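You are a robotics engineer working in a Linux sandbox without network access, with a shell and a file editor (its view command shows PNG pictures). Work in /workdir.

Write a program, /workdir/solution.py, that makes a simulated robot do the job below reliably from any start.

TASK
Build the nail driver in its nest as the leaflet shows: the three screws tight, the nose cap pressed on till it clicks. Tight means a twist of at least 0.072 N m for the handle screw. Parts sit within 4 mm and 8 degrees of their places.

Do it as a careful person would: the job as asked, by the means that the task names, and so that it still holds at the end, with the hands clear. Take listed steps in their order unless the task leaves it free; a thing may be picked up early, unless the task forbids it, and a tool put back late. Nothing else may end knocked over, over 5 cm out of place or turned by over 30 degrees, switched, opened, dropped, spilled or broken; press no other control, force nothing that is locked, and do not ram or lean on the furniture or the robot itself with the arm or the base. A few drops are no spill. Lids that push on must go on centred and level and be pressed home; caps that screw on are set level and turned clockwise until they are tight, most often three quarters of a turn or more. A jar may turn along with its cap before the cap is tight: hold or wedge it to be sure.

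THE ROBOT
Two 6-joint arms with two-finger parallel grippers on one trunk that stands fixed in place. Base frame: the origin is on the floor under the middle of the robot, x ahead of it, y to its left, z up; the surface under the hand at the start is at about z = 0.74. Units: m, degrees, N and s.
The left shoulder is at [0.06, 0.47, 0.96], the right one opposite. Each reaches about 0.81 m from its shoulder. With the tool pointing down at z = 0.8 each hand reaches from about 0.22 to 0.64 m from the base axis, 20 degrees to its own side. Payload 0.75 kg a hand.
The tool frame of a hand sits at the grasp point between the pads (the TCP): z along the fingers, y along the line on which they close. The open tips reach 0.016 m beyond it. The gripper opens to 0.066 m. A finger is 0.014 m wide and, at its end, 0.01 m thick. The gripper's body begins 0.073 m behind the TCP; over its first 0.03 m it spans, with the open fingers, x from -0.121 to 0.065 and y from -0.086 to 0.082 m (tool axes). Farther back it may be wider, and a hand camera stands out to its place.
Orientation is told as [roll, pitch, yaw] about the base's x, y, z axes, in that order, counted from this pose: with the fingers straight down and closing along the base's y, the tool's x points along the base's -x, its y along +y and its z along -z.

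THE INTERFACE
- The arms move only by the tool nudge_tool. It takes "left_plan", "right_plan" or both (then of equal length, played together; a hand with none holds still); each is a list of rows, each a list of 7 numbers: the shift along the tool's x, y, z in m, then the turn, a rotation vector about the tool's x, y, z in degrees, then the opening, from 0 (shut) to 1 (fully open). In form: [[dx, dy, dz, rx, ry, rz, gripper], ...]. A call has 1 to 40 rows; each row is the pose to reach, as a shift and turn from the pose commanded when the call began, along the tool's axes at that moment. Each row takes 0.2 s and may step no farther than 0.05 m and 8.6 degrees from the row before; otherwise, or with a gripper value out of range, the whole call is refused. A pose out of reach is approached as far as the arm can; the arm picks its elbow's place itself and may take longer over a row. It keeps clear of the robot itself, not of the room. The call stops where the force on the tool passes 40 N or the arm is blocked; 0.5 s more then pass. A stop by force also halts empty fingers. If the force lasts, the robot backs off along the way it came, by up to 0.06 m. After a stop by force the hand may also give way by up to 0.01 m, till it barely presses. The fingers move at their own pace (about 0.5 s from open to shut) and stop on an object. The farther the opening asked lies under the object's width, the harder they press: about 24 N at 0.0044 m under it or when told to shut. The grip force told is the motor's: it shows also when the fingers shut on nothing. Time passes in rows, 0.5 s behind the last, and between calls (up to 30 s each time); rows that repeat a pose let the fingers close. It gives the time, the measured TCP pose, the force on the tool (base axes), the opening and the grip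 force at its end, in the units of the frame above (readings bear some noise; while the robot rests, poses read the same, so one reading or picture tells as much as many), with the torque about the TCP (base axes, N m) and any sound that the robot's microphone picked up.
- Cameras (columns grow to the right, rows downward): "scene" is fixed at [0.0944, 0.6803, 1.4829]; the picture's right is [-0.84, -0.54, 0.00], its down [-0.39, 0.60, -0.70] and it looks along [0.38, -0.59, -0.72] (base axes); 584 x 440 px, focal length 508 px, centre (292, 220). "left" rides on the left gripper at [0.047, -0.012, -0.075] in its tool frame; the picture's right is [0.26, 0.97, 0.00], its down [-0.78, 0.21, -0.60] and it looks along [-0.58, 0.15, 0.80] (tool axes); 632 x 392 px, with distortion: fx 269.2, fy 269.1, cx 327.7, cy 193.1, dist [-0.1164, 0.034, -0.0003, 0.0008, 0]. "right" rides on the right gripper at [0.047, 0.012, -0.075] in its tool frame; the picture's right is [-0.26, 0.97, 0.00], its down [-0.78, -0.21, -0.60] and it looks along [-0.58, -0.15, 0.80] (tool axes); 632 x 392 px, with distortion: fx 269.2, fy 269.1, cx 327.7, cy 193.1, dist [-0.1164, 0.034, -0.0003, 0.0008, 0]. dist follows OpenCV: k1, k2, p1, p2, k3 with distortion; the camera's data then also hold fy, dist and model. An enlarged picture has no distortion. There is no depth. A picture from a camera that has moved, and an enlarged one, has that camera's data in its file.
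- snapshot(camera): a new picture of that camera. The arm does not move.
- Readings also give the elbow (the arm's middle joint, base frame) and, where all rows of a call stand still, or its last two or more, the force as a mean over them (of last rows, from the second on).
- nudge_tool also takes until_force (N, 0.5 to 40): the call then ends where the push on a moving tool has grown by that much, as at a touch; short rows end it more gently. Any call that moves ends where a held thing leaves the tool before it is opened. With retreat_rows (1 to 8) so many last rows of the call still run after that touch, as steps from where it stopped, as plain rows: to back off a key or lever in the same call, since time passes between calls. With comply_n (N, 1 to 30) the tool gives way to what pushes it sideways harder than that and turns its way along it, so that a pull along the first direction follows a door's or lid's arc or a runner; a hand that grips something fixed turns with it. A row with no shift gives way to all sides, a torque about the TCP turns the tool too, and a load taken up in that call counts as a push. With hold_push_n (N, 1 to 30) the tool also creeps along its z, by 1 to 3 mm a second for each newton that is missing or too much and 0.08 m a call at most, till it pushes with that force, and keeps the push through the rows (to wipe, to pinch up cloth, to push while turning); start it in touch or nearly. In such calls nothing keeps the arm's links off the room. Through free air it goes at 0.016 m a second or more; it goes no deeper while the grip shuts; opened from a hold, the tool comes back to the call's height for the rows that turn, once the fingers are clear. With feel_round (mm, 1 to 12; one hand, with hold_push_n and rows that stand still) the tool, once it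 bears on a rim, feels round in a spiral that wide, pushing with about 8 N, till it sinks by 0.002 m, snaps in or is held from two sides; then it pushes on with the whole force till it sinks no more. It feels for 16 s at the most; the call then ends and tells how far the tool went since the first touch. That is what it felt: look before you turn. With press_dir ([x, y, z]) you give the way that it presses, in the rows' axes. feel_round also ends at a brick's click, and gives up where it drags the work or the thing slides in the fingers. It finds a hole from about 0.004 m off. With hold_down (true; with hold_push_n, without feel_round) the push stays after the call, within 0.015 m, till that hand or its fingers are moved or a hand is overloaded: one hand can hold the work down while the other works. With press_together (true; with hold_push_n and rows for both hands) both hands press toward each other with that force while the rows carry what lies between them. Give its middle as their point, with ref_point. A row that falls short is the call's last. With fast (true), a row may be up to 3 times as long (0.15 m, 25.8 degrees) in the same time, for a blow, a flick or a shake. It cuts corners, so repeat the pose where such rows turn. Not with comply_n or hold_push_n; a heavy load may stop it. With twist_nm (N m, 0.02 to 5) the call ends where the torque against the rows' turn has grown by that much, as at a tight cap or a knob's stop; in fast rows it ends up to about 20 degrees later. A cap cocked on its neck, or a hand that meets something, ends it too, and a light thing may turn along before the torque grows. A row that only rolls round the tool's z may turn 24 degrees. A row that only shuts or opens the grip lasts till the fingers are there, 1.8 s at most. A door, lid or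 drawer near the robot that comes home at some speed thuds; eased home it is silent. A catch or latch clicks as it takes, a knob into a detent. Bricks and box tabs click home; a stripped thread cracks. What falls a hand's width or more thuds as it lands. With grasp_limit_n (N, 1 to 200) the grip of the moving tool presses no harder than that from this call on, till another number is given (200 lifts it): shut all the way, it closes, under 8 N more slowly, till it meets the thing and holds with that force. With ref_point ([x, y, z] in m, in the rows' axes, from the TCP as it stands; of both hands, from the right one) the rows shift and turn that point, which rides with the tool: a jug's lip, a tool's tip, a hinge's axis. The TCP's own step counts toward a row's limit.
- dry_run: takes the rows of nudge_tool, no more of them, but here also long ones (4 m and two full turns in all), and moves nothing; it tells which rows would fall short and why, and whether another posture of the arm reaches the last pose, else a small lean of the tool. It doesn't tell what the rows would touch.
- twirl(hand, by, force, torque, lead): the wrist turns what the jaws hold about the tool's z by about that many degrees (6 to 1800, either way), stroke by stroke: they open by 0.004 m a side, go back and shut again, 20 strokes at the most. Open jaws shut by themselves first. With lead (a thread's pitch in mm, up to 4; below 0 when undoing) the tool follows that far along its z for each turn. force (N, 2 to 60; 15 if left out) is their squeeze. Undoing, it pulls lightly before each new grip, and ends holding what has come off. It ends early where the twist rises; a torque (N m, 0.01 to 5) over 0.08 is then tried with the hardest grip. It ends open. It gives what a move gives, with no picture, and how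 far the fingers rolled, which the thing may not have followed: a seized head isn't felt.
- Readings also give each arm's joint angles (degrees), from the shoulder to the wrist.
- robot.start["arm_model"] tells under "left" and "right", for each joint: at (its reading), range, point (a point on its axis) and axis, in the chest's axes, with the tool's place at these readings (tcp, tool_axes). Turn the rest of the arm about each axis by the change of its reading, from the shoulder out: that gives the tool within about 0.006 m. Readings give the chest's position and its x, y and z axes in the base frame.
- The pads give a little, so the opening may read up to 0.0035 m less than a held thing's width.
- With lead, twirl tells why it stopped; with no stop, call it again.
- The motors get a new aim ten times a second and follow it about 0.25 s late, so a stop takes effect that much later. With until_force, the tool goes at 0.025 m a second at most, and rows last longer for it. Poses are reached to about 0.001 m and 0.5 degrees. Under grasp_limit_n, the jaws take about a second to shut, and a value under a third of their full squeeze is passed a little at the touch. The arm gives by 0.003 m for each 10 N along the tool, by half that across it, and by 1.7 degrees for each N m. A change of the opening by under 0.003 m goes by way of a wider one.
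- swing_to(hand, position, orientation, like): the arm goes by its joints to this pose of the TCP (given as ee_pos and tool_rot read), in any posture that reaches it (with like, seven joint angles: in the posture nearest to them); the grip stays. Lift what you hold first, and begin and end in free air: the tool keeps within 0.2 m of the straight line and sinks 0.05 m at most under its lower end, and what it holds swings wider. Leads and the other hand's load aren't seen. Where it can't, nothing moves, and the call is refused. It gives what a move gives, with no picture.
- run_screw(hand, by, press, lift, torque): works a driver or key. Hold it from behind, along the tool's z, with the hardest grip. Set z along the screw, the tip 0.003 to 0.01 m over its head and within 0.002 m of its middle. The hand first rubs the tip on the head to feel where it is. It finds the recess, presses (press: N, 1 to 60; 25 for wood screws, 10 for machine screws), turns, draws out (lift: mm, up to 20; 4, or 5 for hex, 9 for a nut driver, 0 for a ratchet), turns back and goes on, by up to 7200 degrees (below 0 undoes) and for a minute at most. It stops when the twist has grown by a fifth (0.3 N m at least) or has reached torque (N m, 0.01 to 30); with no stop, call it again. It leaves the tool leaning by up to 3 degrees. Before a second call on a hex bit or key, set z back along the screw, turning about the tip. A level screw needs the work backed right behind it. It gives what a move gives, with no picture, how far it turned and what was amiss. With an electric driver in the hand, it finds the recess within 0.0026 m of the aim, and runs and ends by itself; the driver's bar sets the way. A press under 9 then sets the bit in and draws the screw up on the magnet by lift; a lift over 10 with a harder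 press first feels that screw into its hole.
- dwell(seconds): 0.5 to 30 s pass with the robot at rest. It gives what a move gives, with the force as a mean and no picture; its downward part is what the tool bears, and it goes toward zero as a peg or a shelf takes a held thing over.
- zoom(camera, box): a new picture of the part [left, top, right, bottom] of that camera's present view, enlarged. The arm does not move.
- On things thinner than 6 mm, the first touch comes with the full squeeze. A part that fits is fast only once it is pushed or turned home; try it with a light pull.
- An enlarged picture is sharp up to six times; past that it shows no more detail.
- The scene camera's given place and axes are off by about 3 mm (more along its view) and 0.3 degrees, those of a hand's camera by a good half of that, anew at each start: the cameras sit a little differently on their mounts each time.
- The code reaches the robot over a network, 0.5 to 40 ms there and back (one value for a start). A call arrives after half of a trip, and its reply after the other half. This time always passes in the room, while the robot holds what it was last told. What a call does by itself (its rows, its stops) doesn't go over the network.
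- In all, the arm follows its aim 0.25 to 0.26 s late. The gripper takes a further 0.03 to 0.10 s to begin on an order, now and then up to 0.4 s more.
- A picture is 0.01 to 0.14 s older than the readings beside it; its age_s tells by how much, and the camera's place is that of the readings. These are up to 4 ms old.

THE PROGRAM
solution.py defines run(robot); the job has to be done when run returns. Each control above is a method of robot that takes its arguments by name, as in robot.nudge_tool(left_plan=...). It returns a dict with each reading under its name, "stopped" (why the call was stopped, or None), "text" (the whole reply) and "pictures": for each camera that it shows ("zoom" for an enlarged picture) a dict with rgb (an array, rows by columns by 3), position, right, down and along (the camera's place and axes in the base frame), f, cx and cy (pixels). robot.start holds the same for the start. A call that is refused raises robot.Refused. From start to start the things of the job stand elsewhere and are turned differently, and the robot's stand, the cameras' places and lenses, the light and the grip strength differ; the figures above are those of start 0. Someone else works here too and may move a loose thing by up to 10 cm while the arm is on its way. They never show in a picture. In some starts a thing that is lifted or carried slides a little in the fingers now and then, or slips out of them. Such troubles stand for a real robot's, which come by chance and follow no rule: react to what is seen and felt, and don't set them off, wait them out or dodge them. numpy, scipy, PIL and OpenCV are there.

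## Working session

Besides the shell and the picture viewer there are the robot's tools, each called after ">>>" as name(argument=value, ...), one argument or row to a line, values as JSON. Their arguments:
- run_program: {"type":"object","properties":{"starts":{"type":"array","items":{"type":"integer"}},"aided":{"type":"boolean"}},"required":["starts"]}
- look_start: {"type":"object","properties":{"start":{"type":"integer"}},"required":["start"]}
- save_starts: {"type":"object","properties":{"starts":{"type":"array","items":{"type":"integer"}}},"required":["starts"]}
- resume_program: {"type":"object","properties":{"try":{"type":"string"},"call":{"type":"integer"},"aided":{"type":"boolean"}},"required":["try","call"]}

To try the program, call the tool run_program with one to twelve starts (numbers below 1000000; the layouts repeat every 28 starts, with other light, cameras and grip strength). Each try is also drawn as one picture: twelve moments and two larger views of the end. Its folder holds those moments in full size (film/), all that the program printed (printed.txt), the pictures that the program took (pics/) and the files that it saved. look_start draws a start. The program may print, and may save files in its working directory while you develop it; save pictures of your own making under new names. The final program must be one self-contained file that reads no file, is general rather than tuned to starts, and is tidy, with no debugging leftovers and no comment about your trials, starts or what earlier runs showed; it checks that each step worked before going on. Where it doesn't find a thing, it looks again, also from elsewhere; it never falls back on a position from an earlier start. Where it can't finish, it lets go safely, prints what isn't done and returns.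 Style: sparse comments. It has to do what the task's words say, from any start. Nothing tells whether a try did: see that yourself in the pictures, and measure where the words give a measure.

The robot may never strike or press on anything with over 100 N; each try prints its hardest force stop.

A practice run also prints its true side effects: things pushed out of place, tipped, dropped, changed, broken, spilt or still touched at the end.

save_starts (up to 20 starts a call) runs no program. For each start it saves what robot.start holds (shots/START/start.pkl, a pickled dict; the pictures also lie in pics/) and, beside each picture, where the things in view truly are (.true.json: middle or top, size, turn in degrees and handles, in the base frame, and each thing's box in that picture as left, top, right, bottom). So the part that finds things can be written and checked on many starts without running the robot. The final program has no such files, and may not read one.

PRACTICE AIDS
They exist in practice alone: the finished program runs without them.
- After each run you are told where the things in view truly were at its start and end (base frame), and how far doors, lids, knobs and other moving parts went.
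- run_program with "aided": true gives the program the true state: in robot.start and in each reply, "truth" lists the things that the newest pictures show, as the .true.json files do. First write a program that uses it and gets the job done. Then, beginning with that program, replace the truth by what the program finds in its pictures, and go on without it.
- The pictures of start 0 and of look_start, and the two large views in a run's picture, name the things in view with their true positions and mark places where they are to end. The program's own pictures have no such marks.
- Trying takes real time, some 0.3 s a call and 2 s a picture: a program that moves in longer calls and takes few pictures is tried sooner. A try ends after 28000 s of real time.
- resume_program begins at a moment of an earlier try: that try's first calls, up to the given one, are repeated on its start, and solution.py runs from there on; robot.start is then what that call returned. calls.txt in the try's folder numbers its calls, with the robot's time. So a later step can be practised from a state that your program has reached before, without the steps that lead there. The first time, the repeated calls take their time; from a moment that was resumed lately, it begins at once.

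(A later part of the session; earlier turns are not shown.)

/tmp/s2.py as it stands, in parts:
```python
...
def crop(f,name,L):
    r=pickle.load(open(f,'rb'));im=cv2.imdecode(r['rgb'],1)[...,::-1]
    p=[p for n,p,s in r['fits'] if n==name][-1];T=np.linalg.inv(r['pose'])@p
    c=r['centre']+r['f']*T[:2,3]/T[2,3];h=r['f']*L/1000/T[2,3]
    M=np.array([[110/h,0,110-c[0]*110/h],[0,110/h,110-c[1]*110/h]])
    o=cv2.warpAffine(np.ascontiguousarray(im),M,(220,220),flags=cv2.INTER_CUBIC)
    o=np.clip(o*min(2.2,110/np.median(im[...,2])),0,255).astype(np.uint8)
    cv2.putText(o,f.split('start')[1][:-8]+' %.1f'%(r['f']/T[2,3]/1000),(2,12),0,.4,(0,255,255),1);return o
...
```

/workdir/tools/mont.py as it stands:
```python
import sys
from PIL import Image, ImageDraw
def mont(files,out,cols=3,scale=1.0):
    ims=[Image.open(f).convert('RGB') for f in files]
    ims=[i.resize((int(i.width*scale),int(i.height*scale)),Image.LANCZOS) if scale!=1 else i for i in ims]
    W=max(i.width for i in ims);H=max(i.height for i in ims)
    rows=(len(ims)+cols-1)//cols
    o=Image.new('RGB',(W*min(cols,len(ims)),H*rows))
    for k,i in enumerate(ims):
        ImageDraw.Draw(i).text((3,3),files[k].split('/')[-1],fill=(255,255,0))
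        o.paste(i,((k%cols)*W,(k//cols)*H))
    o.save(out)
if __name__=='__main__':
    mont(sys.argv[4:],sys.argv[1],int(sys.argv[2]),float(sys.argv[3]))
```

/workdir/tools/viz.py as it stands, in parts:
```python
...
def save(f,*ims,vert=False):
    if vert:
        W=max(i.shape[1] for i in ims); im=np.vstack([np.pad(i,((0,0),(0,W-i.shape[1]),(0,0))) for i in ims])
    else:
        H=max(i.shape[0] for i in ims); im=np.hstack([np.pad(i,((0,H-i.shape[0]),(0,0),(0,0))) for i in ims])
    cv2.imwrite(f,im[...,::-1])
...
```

View /tmp/m1.png

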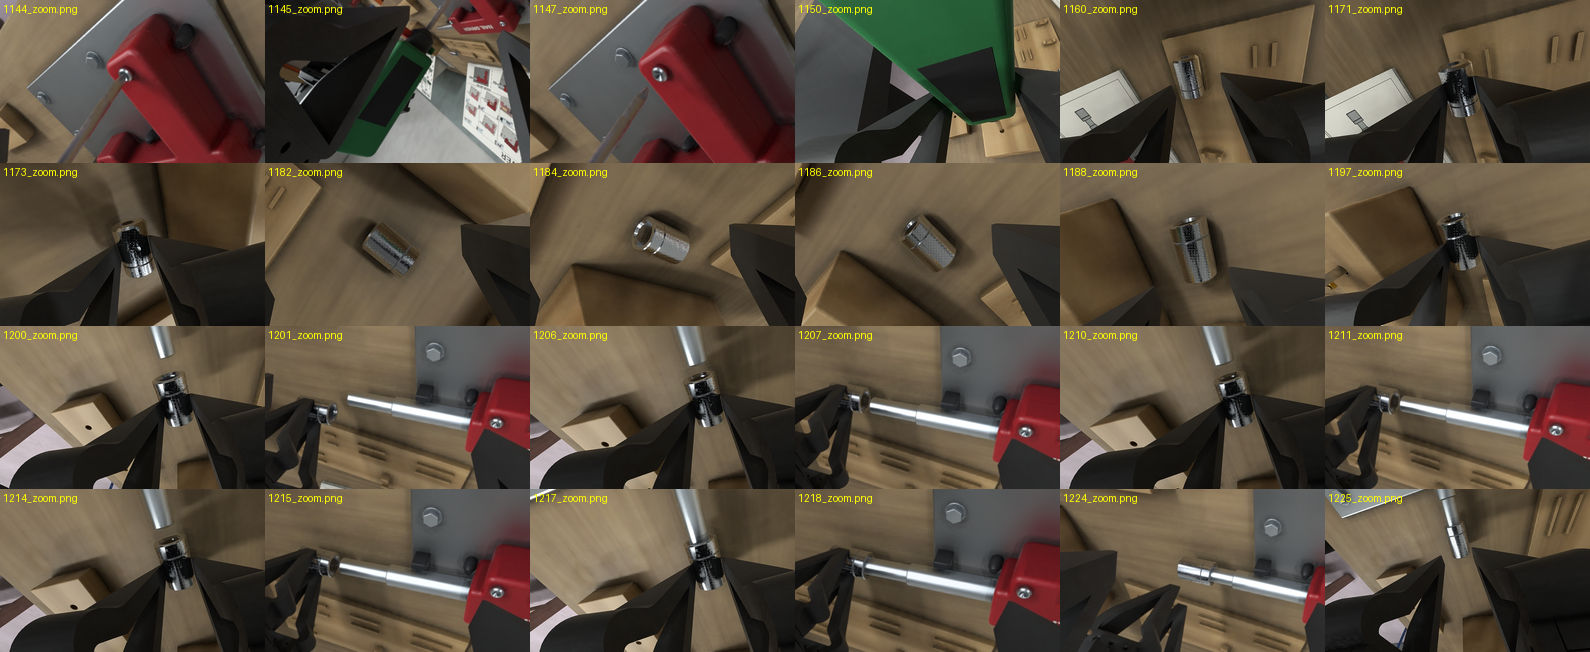

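View /tmp/m2.png

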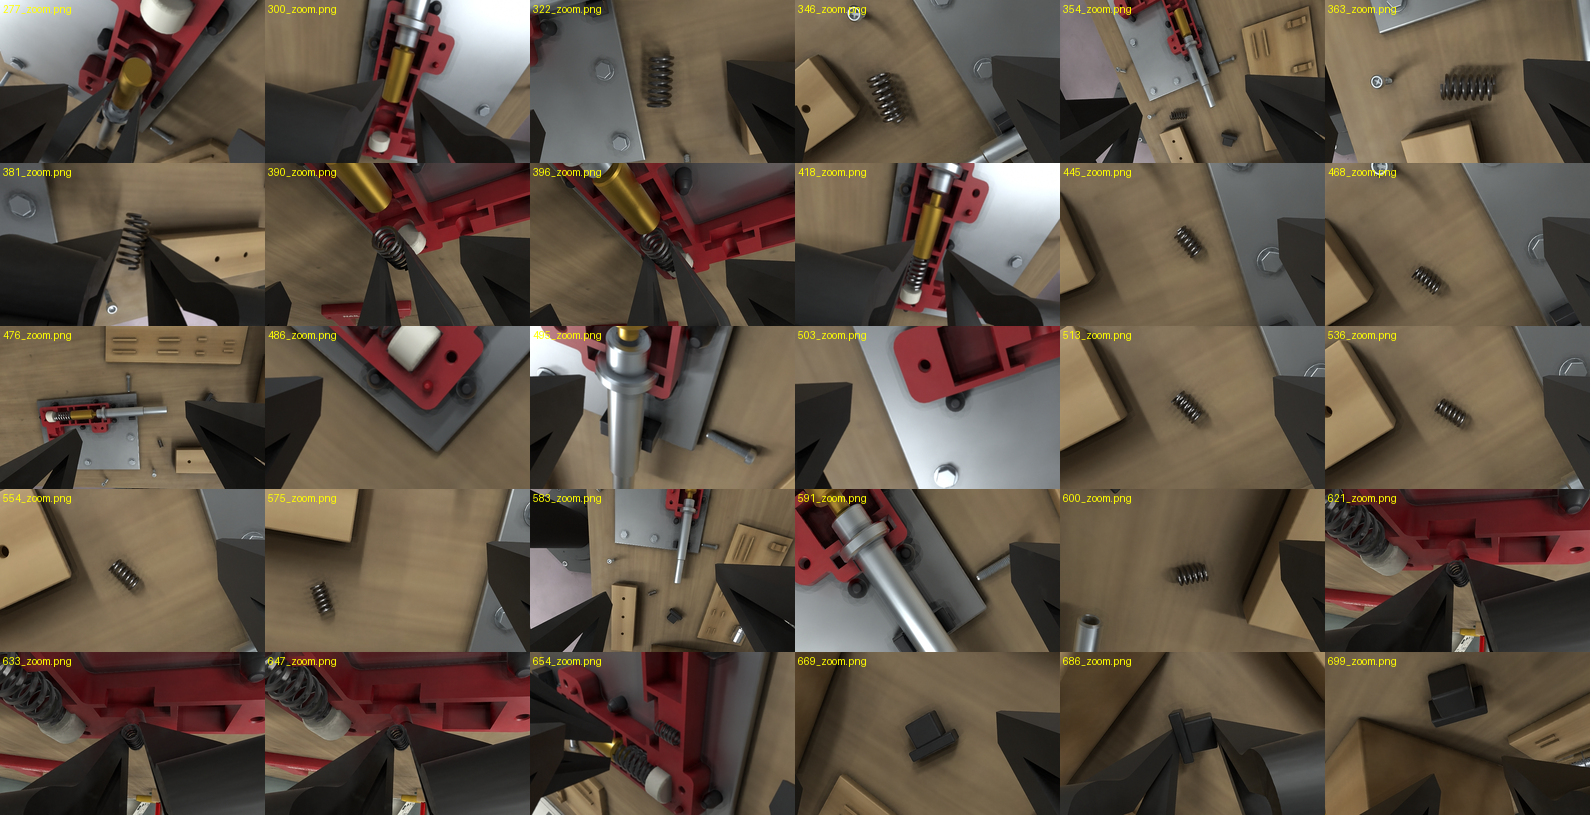

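```bash
cd /workdir; cat runs/046_start2009/printed.txt | cut -c1-300 | head; cat runs/046_start2009/pics/1147_zoom.json; cat tools/sdev.py; cat src/e_parts.py
```

```text
The nail driver is built.
{"position": [0.3212, 0.3021, 0.9142], "right": [0.6873, 0.5403, -0.4855], "down": [0.5592, 0.033, 0.8284], "along": [0.4637, -0.8409, -0.2794], "f": 850.6, "cx": 264.0, "cy": 599.8, "age_s": 0.025}exec(open('/workdir/tools/dev.py').read())
class Stub:
    def __init__(s): s.start=pickle.load(open('/workdir/shots/0/start.pkl','rb'))
LOGS={int(f.split('start')[1].split('/')[0]):f for f in sorted(glob.glob('/workdir/runs/01[34]_start*/log.pkl'))}
def load(s):
    log=pickle.load(open(LOGS[s],'rb'));B=Bench(Stub());T={}
    for l in log:
        a=getattr(B,l['arm']);a.mount=l['mount'];p=l['pic']
        if p['rgb'].ndim<3: p['rgb']=cv2.imdecode(p['rgb'],1)
        B.shots.append(Shot(a,l['angles'],l['width'],p))
        for t in l['truth']:
            L=T.setdefault(t['name'],[])
            if not any(np.allclose(t['centre'],u['centre'],atol=.003) for u in L): L.append(t)
    return B,T
def truenest(T):
    st=T['striker stand'][0]['centre'] if 'striker stand' in T else T['rusty striker'][0]['centre']
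    return flat(st[0]+.02,st[1]-.515,.746,-np.pi/2)
def calibrated(s):
    B,T=load(s);f='/tmp/cal%d.pkl'%s
    import os
    if not os.path.exists(f):
        Survey(B).find_nest();pickle.dump((B.left.offsets,B.right.offsets,B.nest.pose),open(f,'wb'))
    B.left.offsets,B.right.offsets,B.nest.pose=pickle.load(open(f,'rb'));return B,T
def picture(S,z):
    return np.dstack([S.mosaic(z,[v.soft[...,c]-10 for v in S.views]) for c in range(3)])[::-1,::-1]
def truepose(t,name):
    c=np.array(t['centre']);y=t.get('yaw',0)*DEG
    if 'half' in name: return flat(c[0],c[1],TABLE,y)@shift(-75,42.5)
    return flat(*c,y)

# ---------------------------------------------------------------- the things
# The nest's frame: x from the handle's rear to its nose, z up from the plate, the grip toward -y.

HALF = 17
HOLES = [(9.3, -6), (132.1, -28), (25.3, -93.8)]
PEGS = [(9.3, 10), (117, -28)]
PINS = [(-5.4, 0), (30, 25.4), (120, 25.4), (155.4, 14.5), (155.4, -14.5), (85, -25.4), (3.6, -86), (46.4, -86)]
BOLTS = [(85, -105.5), (186.4, -105.5), (186.4, -51.5)]
POCKETS = [(41.1, 61.8), (66, 74.7), (79, 105.7), (109.8, 132.1), (136.3, 143)]
NEST = Shape([block((-17, 202.7), (-121.9, 36.1), (-1.2, -0.9), GREY), block((186.5, 199), (-15.5, 15.5), (0, 13))]
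             + [lathe([(0, 4.8), (7, 4.8), (11.3, 2.9)], DARK, Z, (x, y, 0)) for x, y in PINS]
             + [lathe([(0, 7), (4, 7)], None, Z, (x, y, 0)) for x, y in BOLTS], surfaces=1)
BOARD = Shape([block((-120, 120), (-56, 56), (0, 8), ANY)]
              + [block((x - 5, x + 5), (14, 41), (8, 18)) for x in (-100, -24)]
              + [block((x - a, x + a), (y - b, y + b), (8, 10.4)) for x, y, a, b in (
                  (-83, -32, 22, 10), (-4, -32, 18, 10), (51, -32, 7, 11), (96, -32, 6, 8), (87, 27.5, 17, 11))], surfaces=1)
SOCKETS = [(-48, 0), (-8, 0), (32, 0)]
STAND = Shape([block((-74.7, 74.7), (-24, 24), (0, 21), ANY)], [Rim(circle((*at, 21.5), 3), look=DARK) for at in SOCKETS])
RACK = Shape([block((-38, 38), (-34.5, 126.5), (-6, 60), ANY),
              lathe([(86, 12), (169, 15), (175, 14), (183, 10)], GOLD, Z, (0, 90, 0))])
LEAFLET = Shape([Solid([(x, y, z) for x, z in ((-1, 0), (154, 280), (200, 0)) for y in (-210, 210)])],
                [Rim([(45, 210, 85), (0, 210, 5), (0, -210, 5), (45, -210, 85)], (-.87, 0, .5), GREY, False)])


def shell(height, bevels):
    return [slab(xs, ys, (0, height), radii, bevels, RED) for xs, ys, radii in (
        ((0, 149.7), (-19.9, 19.9), (5.5, 4.5, 4.5, 5.5)), ((9, 41), (-104.7, 0), (7.3, 7.3, 0, 0)),
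        ((109.7, 140.7), (-36.8, 0), (6.2, 6.2, 0, 0)))]


def pegged_half():
    sides = [[(18.2, 0), (18.2, 11.2), (32.9, 11.2), (32.9, 9.2), (41.1, 9.2)]]
    sides += [[(a, 9.2), (a, 16.8), (b, 16.8), (b, 9.2)] for a, b in POCKETS]
    lines = [np.array(line)[::-s] * (1, s) for line in sides for s in (1, -1)]
    slot = np.array([(41, 10.4), (37.9, 10.4), (37.9, 16.8), (29.1, 16.8), (29.1, 4.8), (12, 4.8)])
    lines.append(np.vstack([slot, slot[::-1] * (1, -1)]) + (0, -39.9))
    lines.append([(12.2, -83.6), (37.9, -83.6), (37.9, -59.9), (12.2, -59.9), (12.2, -83.6)])
    rims = [Rim(level(line, HALF), look=DARK, closed=False) for line in lines]
    rims += [Rim(circle((*at, HALF), 2.7), look=DARK) for at in HOLES]
    pegs = [lathe([(HALF, 2.4), (HALF + 5, 2)], None, Z, (*at, 0)) for at in PEGS]
    return Shape(shell(HALF, (3, 0)) + pegs, rims)


CLOSED = Shape(shell(2 * HALF, (3, 3)), [Rim(circle((*at, 2 * HALF), 3.1), look=DARK) for at in HOLES])
HEAD = Shape([lathe([(0, 4.4), (2.6, 4.4), (4, 3.5)], METAL, Z)], [Rim(circle((0, 0, 4), 2.9))])
RESTING, RECESS = 4.6, 2.0


def rod(look, *steps):
    """A turned part from (start, end, radius) steps."""
    return Shape([lathe([(a, r - 0.7), (a + 0.7, r), (b - 0.7, r), (b, r - 0.7)], look) for a, b, r in steps])


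# A grasp's skew is how the part turns as the fingers shut on it.
STRAIGHT = np.eye(4)
Grasp = namedtuple('Grasp', 'pose width cost skew', defaults=[STRAIGHT])


def pinches(at, across, width, depth, cost=0.0, leans=range(-45, 46, 5)):
    """Grasps round a point, with the fingers' lowest corner `depth` mm below it."""
    grasps = []
    for y, lean in itertools.product((across, -across), leans):
        R = rot(y * lean * DEG) @ np.c_[np.cross(Z, y), y, -Z]
        slope = -R[2, 0]
        along = np.clip(7 * slope, -3.5, 3.5)
        p = at - R @ (TIP + along * X) - Z * (depth - slope * (5 * np.sign(slope) - along))
        grasps.append(Grasp(frame(R, p * MM), width, cost))
    return grasps


class Thing:
    """Something on the table; its pose is None while unknown."""

    def __init__(self, name, shape):
        self.name, self.shape, self.pose = name, shape, None
        self.relief = None, []

    @property
    def middle(self):
        return apply(self.pose, self.shape.middle)


class Part(Thing):
    """A loose part. It belongs at `home`, gets there by `route` (mm along the nest and up) and may fall `drop` mm.

    It looks alike when turned about `axis`, if it has one.
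    """

    def __init__(self, name, shape, home, grasps, route, drop=1.0, axis=None, weight=0.0, cradle=None):
        super().__init__(name, shape)
        self.home, self.grasps, self.route, self.drop = shift(*home), grasps, route, drop
        self.axis, self.weight, self.cradle, self.spares = axis, weight, cradle, list(grasps)
        self.spins = self.plays = np.array([np.eye(4)] if axis is None else [turn(axis, a) for a in range(0, 360, 5)])
        self.points, self.lead, self.size = shape.cloud(6), shape.middle, np.ptp(shape.corners) / MM
        self.fitted, self.cradled, self.sought, self.trail = False, cradle is not None, False, None
        self.look = next((s.look for s in shape.solids if s.look), DARK)
        self.rests, self.room, self.sway, self.tight = [(np.eye(4), range(0, 360, 12))], (-3.5, 3.5), 4, False
        self.slack = 3.7 if axis is None else 4.2


def make_parts():
    def half(name, shape, z):
        grasps = pinches((58, 0, HALF), Y, 40, 10) + pinches((70, 0, HALF), Y, 40, 10, 0.1)
        grasps += pinches((98, 0, HALF), Y, 40, 10, 0.6) + pinches((25, -66, HALF), X, 32, 10, 1.5)
        grasps += pinches((125, -8.5, HALF), Y, 57, 10, 3) + pinches((25, -98, HALF), X, 32, 10, 3)
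        part = Part(name, shape, (0, 0, z), grasps, [(0, 16), (0, 0)], weight=0.7)
        for a in (-24, -12, 12, 24):
            skew = shift(64) @ turn(Z, a) @ shift(-64)
            part.spares += [g._replace(skew=skew) for g in pinches((64, 0, HALF), Y, 40, 10, 1 + abs(a) / 24)]
        return part

    def round_part(name, shape, home, width, holds, route, drop, cradle, weight=0.0):
        grasps = sum((pinches((x, 0, 0), Y, width, depth, cost) for x, depth, cost in holds), [])
        return Part(name, shape, (*home, HALF), grasps, route, drop, X, weight, shift(*cradle))

    drilled = Shape(shell(HALF, (0, 3)), [Rim(circle((*at, HALF), 3.1), look=DARK) for at in HOLES])
    buffer = Shape([lathe([(-7, 9.8), (-5.8, 11), (5.8, 11), (7, 9.8)], METAL)])
    tee = [(11.1, 9.6), (-5.7, 9.6), (-5.7, 15.5), (-11.8, 15.5)]
    button = Shape([slab((-12, -5.5), (-15.7, 15.7), (-7, 7), [0.8] * 4, (0.5, 0.5), BLACK),
                    slab((-8, 11.3), (-9.8, 9.8), (-7, 7), [0.8] * 4, (0.5, 0.5), BLACK)],
                   [Rim([(x, s * y, s * 7) for x, y in tee + [(x, -y) for x, y in tee[::-1]]], s * Z, BLACK) for s in (1, -1)])
    screw = Shape([lathe([(-24.9, 1.7), (-24.1, 2.3), (0, 2.3)], CHROME, Z), Solid(HEAD.corners / MM, CHROME)], HEAD.rims)
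    cap = Shape([lathe([(-17, 10.7), (-16.7, 11), (15.7, 11), (17, 9.7)], CHROME)],
                [Rim(circle((x, 0, 0), r, X), s * X, CHROME)
                 for x, r, s in ((-17, 8.5, -1), (-8.2, 11, -1), (-9.2, 11, 1), (17, 4.5, 1))])
    cross = np.vstack([apply(turn(Z, a), [(5.1, -1.2, 220), (5.1, 1.2, 220), (1.2, 1.2, 220)]) for a in (0, 90, 180, 270)])
    pads = [Rim([(s * 20.7, s * y, z) for y, z in ((-12.9, 126), (12.9, 126), (12.9, 190), (-12.9, 190))], s * X, PAD)
            for s in (1, -1)]
    driver = Shape([slab((-20.7, 20.7), (-20.7, 20.7), (112.3, 220), [6.4] * 4, (5.6, 5.6), GREEN),
                    block((-3.6, 3.6), (-30.5, -10), (98.5, 105.5), RED), block((-3.6, 3.6), (10, 21), (98.5, 105.5)),
                    lathe([(86, 7), (94, 14.2), (112.3, 14.2)], DARK, Z), lathe([(0, 1), (7, 3), (86, 3.4)], None, Z)],
                   [Rim(cross, look=LIGHT), *pads])
    screw_grasps = pinches((0, 0, 1), Y, 9, 4, 0, range(-45, 1, 5))
    lying = [Grasp(turn(Y, -90) @ g.pose, 9, 1.0) for g in pinches((0, 0, 0), Y, 9, 3, 0, range(-20, 41, 5))]
    screw_grasps += [g for g in lying if g.pose[2, 0] < 0 and g.pose[2, 2] < -0.49]
    lying += [Grasp(turn(Y, -90) @ g.pose, 9, 4.0) for g in pinches((0, 0, 0), Y, 9, 3, 0, (-50, -40, -30, 45, 50))]
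    parts = [
        half('pegged half', pegged_half(), 0),
        round_part('tube', rod(METAL, (-67.5, 24, 8.5), (-55.7, -50.1, 12.9), (0, 67.5, 6.8)), (192.5, 0), 17,
                   [(-18, 5, 0), (-12, 5, 0.1), (0, 5, 0.5), (14, 5, 1)], [(0, 14), (0, 0)], 2, (-37.5, 27.5, 22), 1.3),
        round_part('buffer', buffer, (25.5, 0), 22, [(0, 2, 0)], [(2, 13), (2, 7), (-1, 7), (-0.5, 2)], 6.5, (51, -32, 19)),
        round_part('ram', rod(GOLD, (-26.5, 17.4, 8.75), (0, 26.5, 3.8)), (97, 0), 17.5,
                   [(-6, 3, 0), (-11, 3, 0.6), (-1, 3, 0.6)], [(-3.5, 12), (-3.5, 0)], 6, (-78, -32, 17), 0.9),
        round_part('ram spring', Coil(36.4, 7.8, 1, 7), (51.3, 0), 18,
                   [(-2, 3, 0), (-8, 3, 0.5), (4, 3, 0.5)], [(0, 21), (0, 0)], 6, (-4, -32, 17)),
        round_part('button spring', Coil(16, 3.95, 0.55, 6), (20.8, -39.9), 9,
                   [(0, 1, 0)], [(2, 10), (2, 3.5)], 5, (96, -32, 12.5)),
        Part('button', button, (42.8, -39.9, HALF),
             pinches((5, 0, 7), Y, 20, 6) + pinches((3, 0, 7), Y, 20, 5, 0.2) + pinches((-9, 0, 7), Y, 32, 5, 0.6),
             [(7, 15), (7, 9), (-0.7, 9), (-0.7, 0)], 2),
        half('drilled half', drilled, HALF),
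        *[Part('screw', screw, (*at, 2 * HALF), screw_grasps, [(0, 28), (0, 21.5), (0, 11)], 12, Z) for at in HOLES],
        round_part('cap', cap, (254, 0), 22, [(4, 4, 0), (0, 4, 0.3)], [(31, 0), (16, 0)], 0, (87, 27.5, 19)),
        Part('driver', driver, (0, 0, 0), pinches((0, 0, 142), Y, 41, 4, 0, (60, 65, 70)), [(0, 0)], weight=2.5),
    ]
    cap = parts[-2]
    cap.lead, cap.slack, cap.sway, cap.room, cap.look = -17 * MM * X, 3, 1.2, (-3, 19), METAL
    for part in parts[2], parts[4], parts[5]:
        part.plays = np.concatenate([part.spins, turn(Z, 180) @ part.spins])
    for part, length in (parts[2], 14), (parts[3], 53), (cap, 34):
        part.spares += pinches((0, 0, 0), X, length, 3, 1, [0])
    cap.spares += pinches((0, 0, 0), Y, 22, 2, 0.8)
    parts[1].rests = [(turn(Y, 2.5), range(0, 360, 5))]
    parts[2].rests += [(turn(Y, 90), [0])]
    cap.rests += [(turn(Y, a), [0]) for a in (90, -90)]
    parts[7].route = [(0, 16), (0, 7), (0, 0)]
    parts[3].room, parts[4].room, parts[5].room = (-9, 13), (-4, 13), (-3.5, 7)
    parts[6].spares += pinches((-0.3, 0, 7), X, 23.3, 8, 0.3)
    for at, across, width in ((5, 0, 7), Y, 20), ((-0.3, 0, 7), X, 23.3):
        grasps = pinches(at, across, width, 7, 3, (-55, -50, -45, -40, 40, 45, 50, 55))
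        parts[6].spares += [g._replace(skew=skew) for g in grasps for skew in (STRAIGHT, turn(Z, 20), turn(Z, -20))]
    parts[-1].plays, parts[-1].lead = parts[-3].spins, np.zeros(3)
    for part in parts:
        if part.name == 'screw':
            part.lead, part.slack = -25 * MM * Z, 3
            part.spares = screw_grasps + lying + pinches((0, 0, 1), Y, 9, 4, 4, (-55, -50, 15, 30, 45))
            part.rests = [(np.eye(4), [0]), (turn(Y, 85.5), range(0, 360, 20))]
    return parts
```

```bash
cd /workdir; cat tools/lay.py | head -30; cat > tools/heads.py <<'E'
# the picture in which each screw was last looked at after driving: the zoom right after a long run of presses
import glob,os,sys,json
import numpy as np
from PIL import Image, ImageDraw
def after_drive(d):
    calls=[l.split() for l in open(d+'/calls.txt') if l[0].isdigit()]
    zs=[k for k,c in enumerate(calls) if c[3]=='zoom']
    fs=sorted(glob.glob(d+'/pics/*_zoom.png'),key=lambda f:int(os.path.basename(f).split('_')[0]))
    assert len(fs)==len(zs),(len(fs),len(zs))
    def green(f):
        a=np.array(Image.open(f).convert('RGB').resize((60,40))).astype(int)
        return ((a[...,1]>1.4*a[...,0])&(a[...,1]>1.15*a[...,2])&(a[...,1]>25)).mean()
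    out=[]
    for i in range(len(zs)//2,len(zs)):
        if zs[i]-zs[i-1]>=6 and max(green(fs[i-1]),green(fs[i-2]))>0.04 and green(fs[i])<0.15: out.append(fs[i])
    return out
if __name__=='__main__':
    rows=[after_drive(d) for d in sys.argv[2:]];n=max(map(len,rows));W=150
    o=Image.new('RGB',(W*len(rows),W*n))
    for c,(d,row) in enumerate(zip(sys.argv[2:],rows)):
        for r,f in enumerate(row):
            i=Image.open(f).convert('RGB');w,h=i.size;i=i.crop((w//2-130,h//2-130,w//2+130,h//2+130)).resize((W,W),Image.LANCZOS)
            ImageDraw.Draw(i).text((2,2),d.split('start')[1]+' '+os.path.basename(f).split('_')[0],fill=(255,255,0));o.paste(i,(c*W,r*W))
    o.save(sys.argv[1])
E
python tools/heads.py /tmp/m1.png runs/046_start20{00,01,02,03,05,06,07,08,09,10,11}
```

```text
exec(open('/workdir/tools/sdev.py').read())
NAMES={'pegged half':'pegged handle half','drilled half':'drilled handle half','button':'release button','screw':'handle screw'}
def nestof(s):
    T=truth(s)
    if 'screw stand' in T:
        c=T['screw stand'][0]['centre'];return flat(c[0]+.1,c[1]+.35,.746,-np.pi/2)
    p=pickle.load(open(f'/workdir/shots/{s}/start.pkl','rb'))['pictures']['scene'];v=View(p,campose(p));best=[]
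    for x in (.362,.412,.462):
        for y in np.arange(-.035,.166,.05):
            N=flat(x,y,.746,-np.pi/2);best.append((v.track(NEST,[N],unsure(v,N,4,.4),10)[2],x,y))
    b=max(best);return flat(b[1],b[2],.746,-np.pi/2)
def layout(s):
    T=truth(s)
    for k in LOGS:
        if k%28==s: T={**T,**load(k)[1]}
    B=Bench(Stub());B.nest.pose=nestof(s);B.floor=TABLE+.04;B.edge=B.nest.pose[0,3]-.168
    if 'works board' in T:
        t=T['works board'][0];B.board.pose=flat(*t['centre'][:2],TABLE,t['yaw']*DEG)
    if 'electric cross screwdriver' in T:
        t=T['electric cross screwdriver'][0];B.rack.pose=B.driver.pose=flat(*t['centre'][:2],TABLE+.006,t['yaw']*DEG)
    B.leaflet.pose=flat(B.nest.middle[0]+.27,B.nest.middle[1],TABLE,0)
    B.stand.pose=flat(B.nest.pose[0,3]-.1,B.nest.pose[1,3]-.35,TABLE,-np.pi/2)
    k=0
    for p in B.parts:
        if p.cradled: p.pose=None if B.board.pose is None else B.board.pose@p.cradle
        elif p.name=='screw':
            L=T.get('handle screw',[])
            if k<len(L):
                t=L[k];p.pose=placed(p.shape,t['centre'][:2],max(TABLE,t['foot_top_z'][0]),turn(Z,t['yaw'])@turn(Y,85.5 if t['tilt']>45 else 0))
            k+=1
```

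View /tmp/m1.png

```text
read_image /tmp/m1.png failed: ret.returncode=1, ret.stderr=b'convert: the picture is 1650x5700 pixels; each side may be at most 4096\n'
```

```bash
cd /workdir; sed -i 's/a\[...,1\]>1.4\*a\[...,0\])&(a\[...,1\]>1.15\*a\[...,2\])/a[...,1]>1.9*a[...,0])\&(a[...,1]>1.25*a[...,2])/; s/rows=\[after_drive(d) for/rows=[after_drive(d)[-7:] for/' tools/heads.py; python tools/heads.py /tmp/m1.png runs/046_start20{00,01,02,03,05,06,07,08,09,10,11}
```

```text
(no output)
```

View /tmp/m1.png

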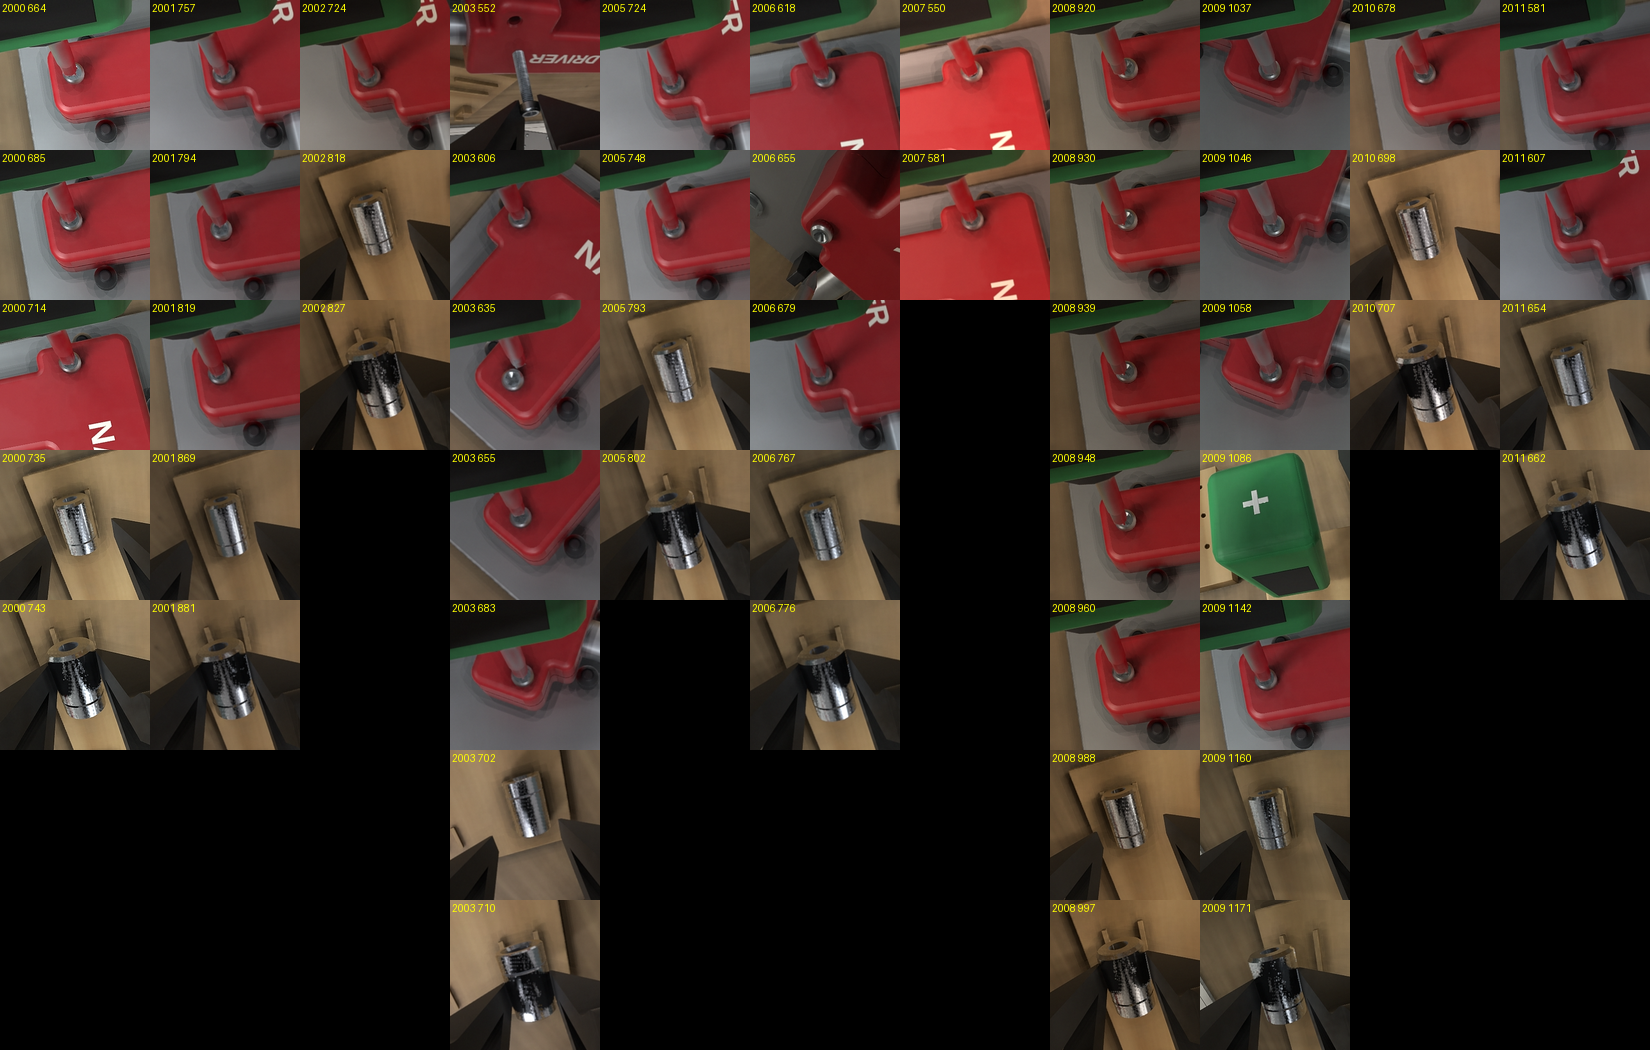

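```bash
cd /workdir; cat > tools/heads.py <<'E'
# the picture in which each screw was last looked at after driving: the zoom after a long run of presses and a lift
import glob,os,sys,json
import numpy as np
from PIL import Image, ImageDraw
def after_drive(d):
    calls=[l.split() for l in open(d+'/calls.txt') if l[0].isdigit()]
    zs=[k for k,c in enumerate(calls) if c[3]=='zoom']
    fs=sorted(glob.glob(d+'/pics/*_zoom.png'),key=lambda f:int(os.path.basename(f).split('_')[0]))
    def green(f):
        a=np.array(Image.open(f).convert('RGB').resize((60,40))).astype(int)
        return ((a[...,1]>1.9*a[...,0])&(a[...,1]>1.25*a[...,2])&(a[...,1]>20)).mean()
    out=[]
    for i in range(len(zs)//2,len(zs)-4):
        if zs[i]-zs[i-1]>=6 and max(green(fs[i-1]),green(fs[i-2]))>0.02 and max(green(fs[i]),green(fs[i+1]))>0.02:
            j=next(j for j in range(i+1,len(zs)) if zs[j]-zs[j-1]>1)
            if zs[j]-zs[j-1]<=3: out.append(fs[j])
    return out
if __name__=='__main__':
    rows=[after_drive(d)[-6:] for d in sys.argv[2:]];n=max(map(len,rows));W=140
    o=Image.new('RGB',(W*len(rows),W*n))
    for c,(d,row) in enumerate(zip(sys.argv[2:],rows)):
        for r,f in enumerate(row):
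            i=Image.open(f).convert('RGB');w,h=i.size;i=i.crop((w//2-130,h//2-130,w//2+130,h//2+130)).resize((W,W),Image.LANCZOS)
            ImageDraw.Draw(i).text((2,2),d.split('start')[1]+' '+os.path.basename(f).split('_')[0],fill=(255,255,0));o.paste(i,(c*W,r*W))
    o.save(sys.argv[1])
E
python tools/heads.py /tmp/m1.png runs/046_start20{00,01,02,03,05,06,07,08,09,10,11}; cd runs/046_start2004/pics; ls | grep zoom.png | sort -n | awk -F_ '$1>=105 && $1<=135 || $1>=196' | xargs python ../../../tools/mont.py /tmp/m2.png 6 0.42
```

```text
(no output)
```

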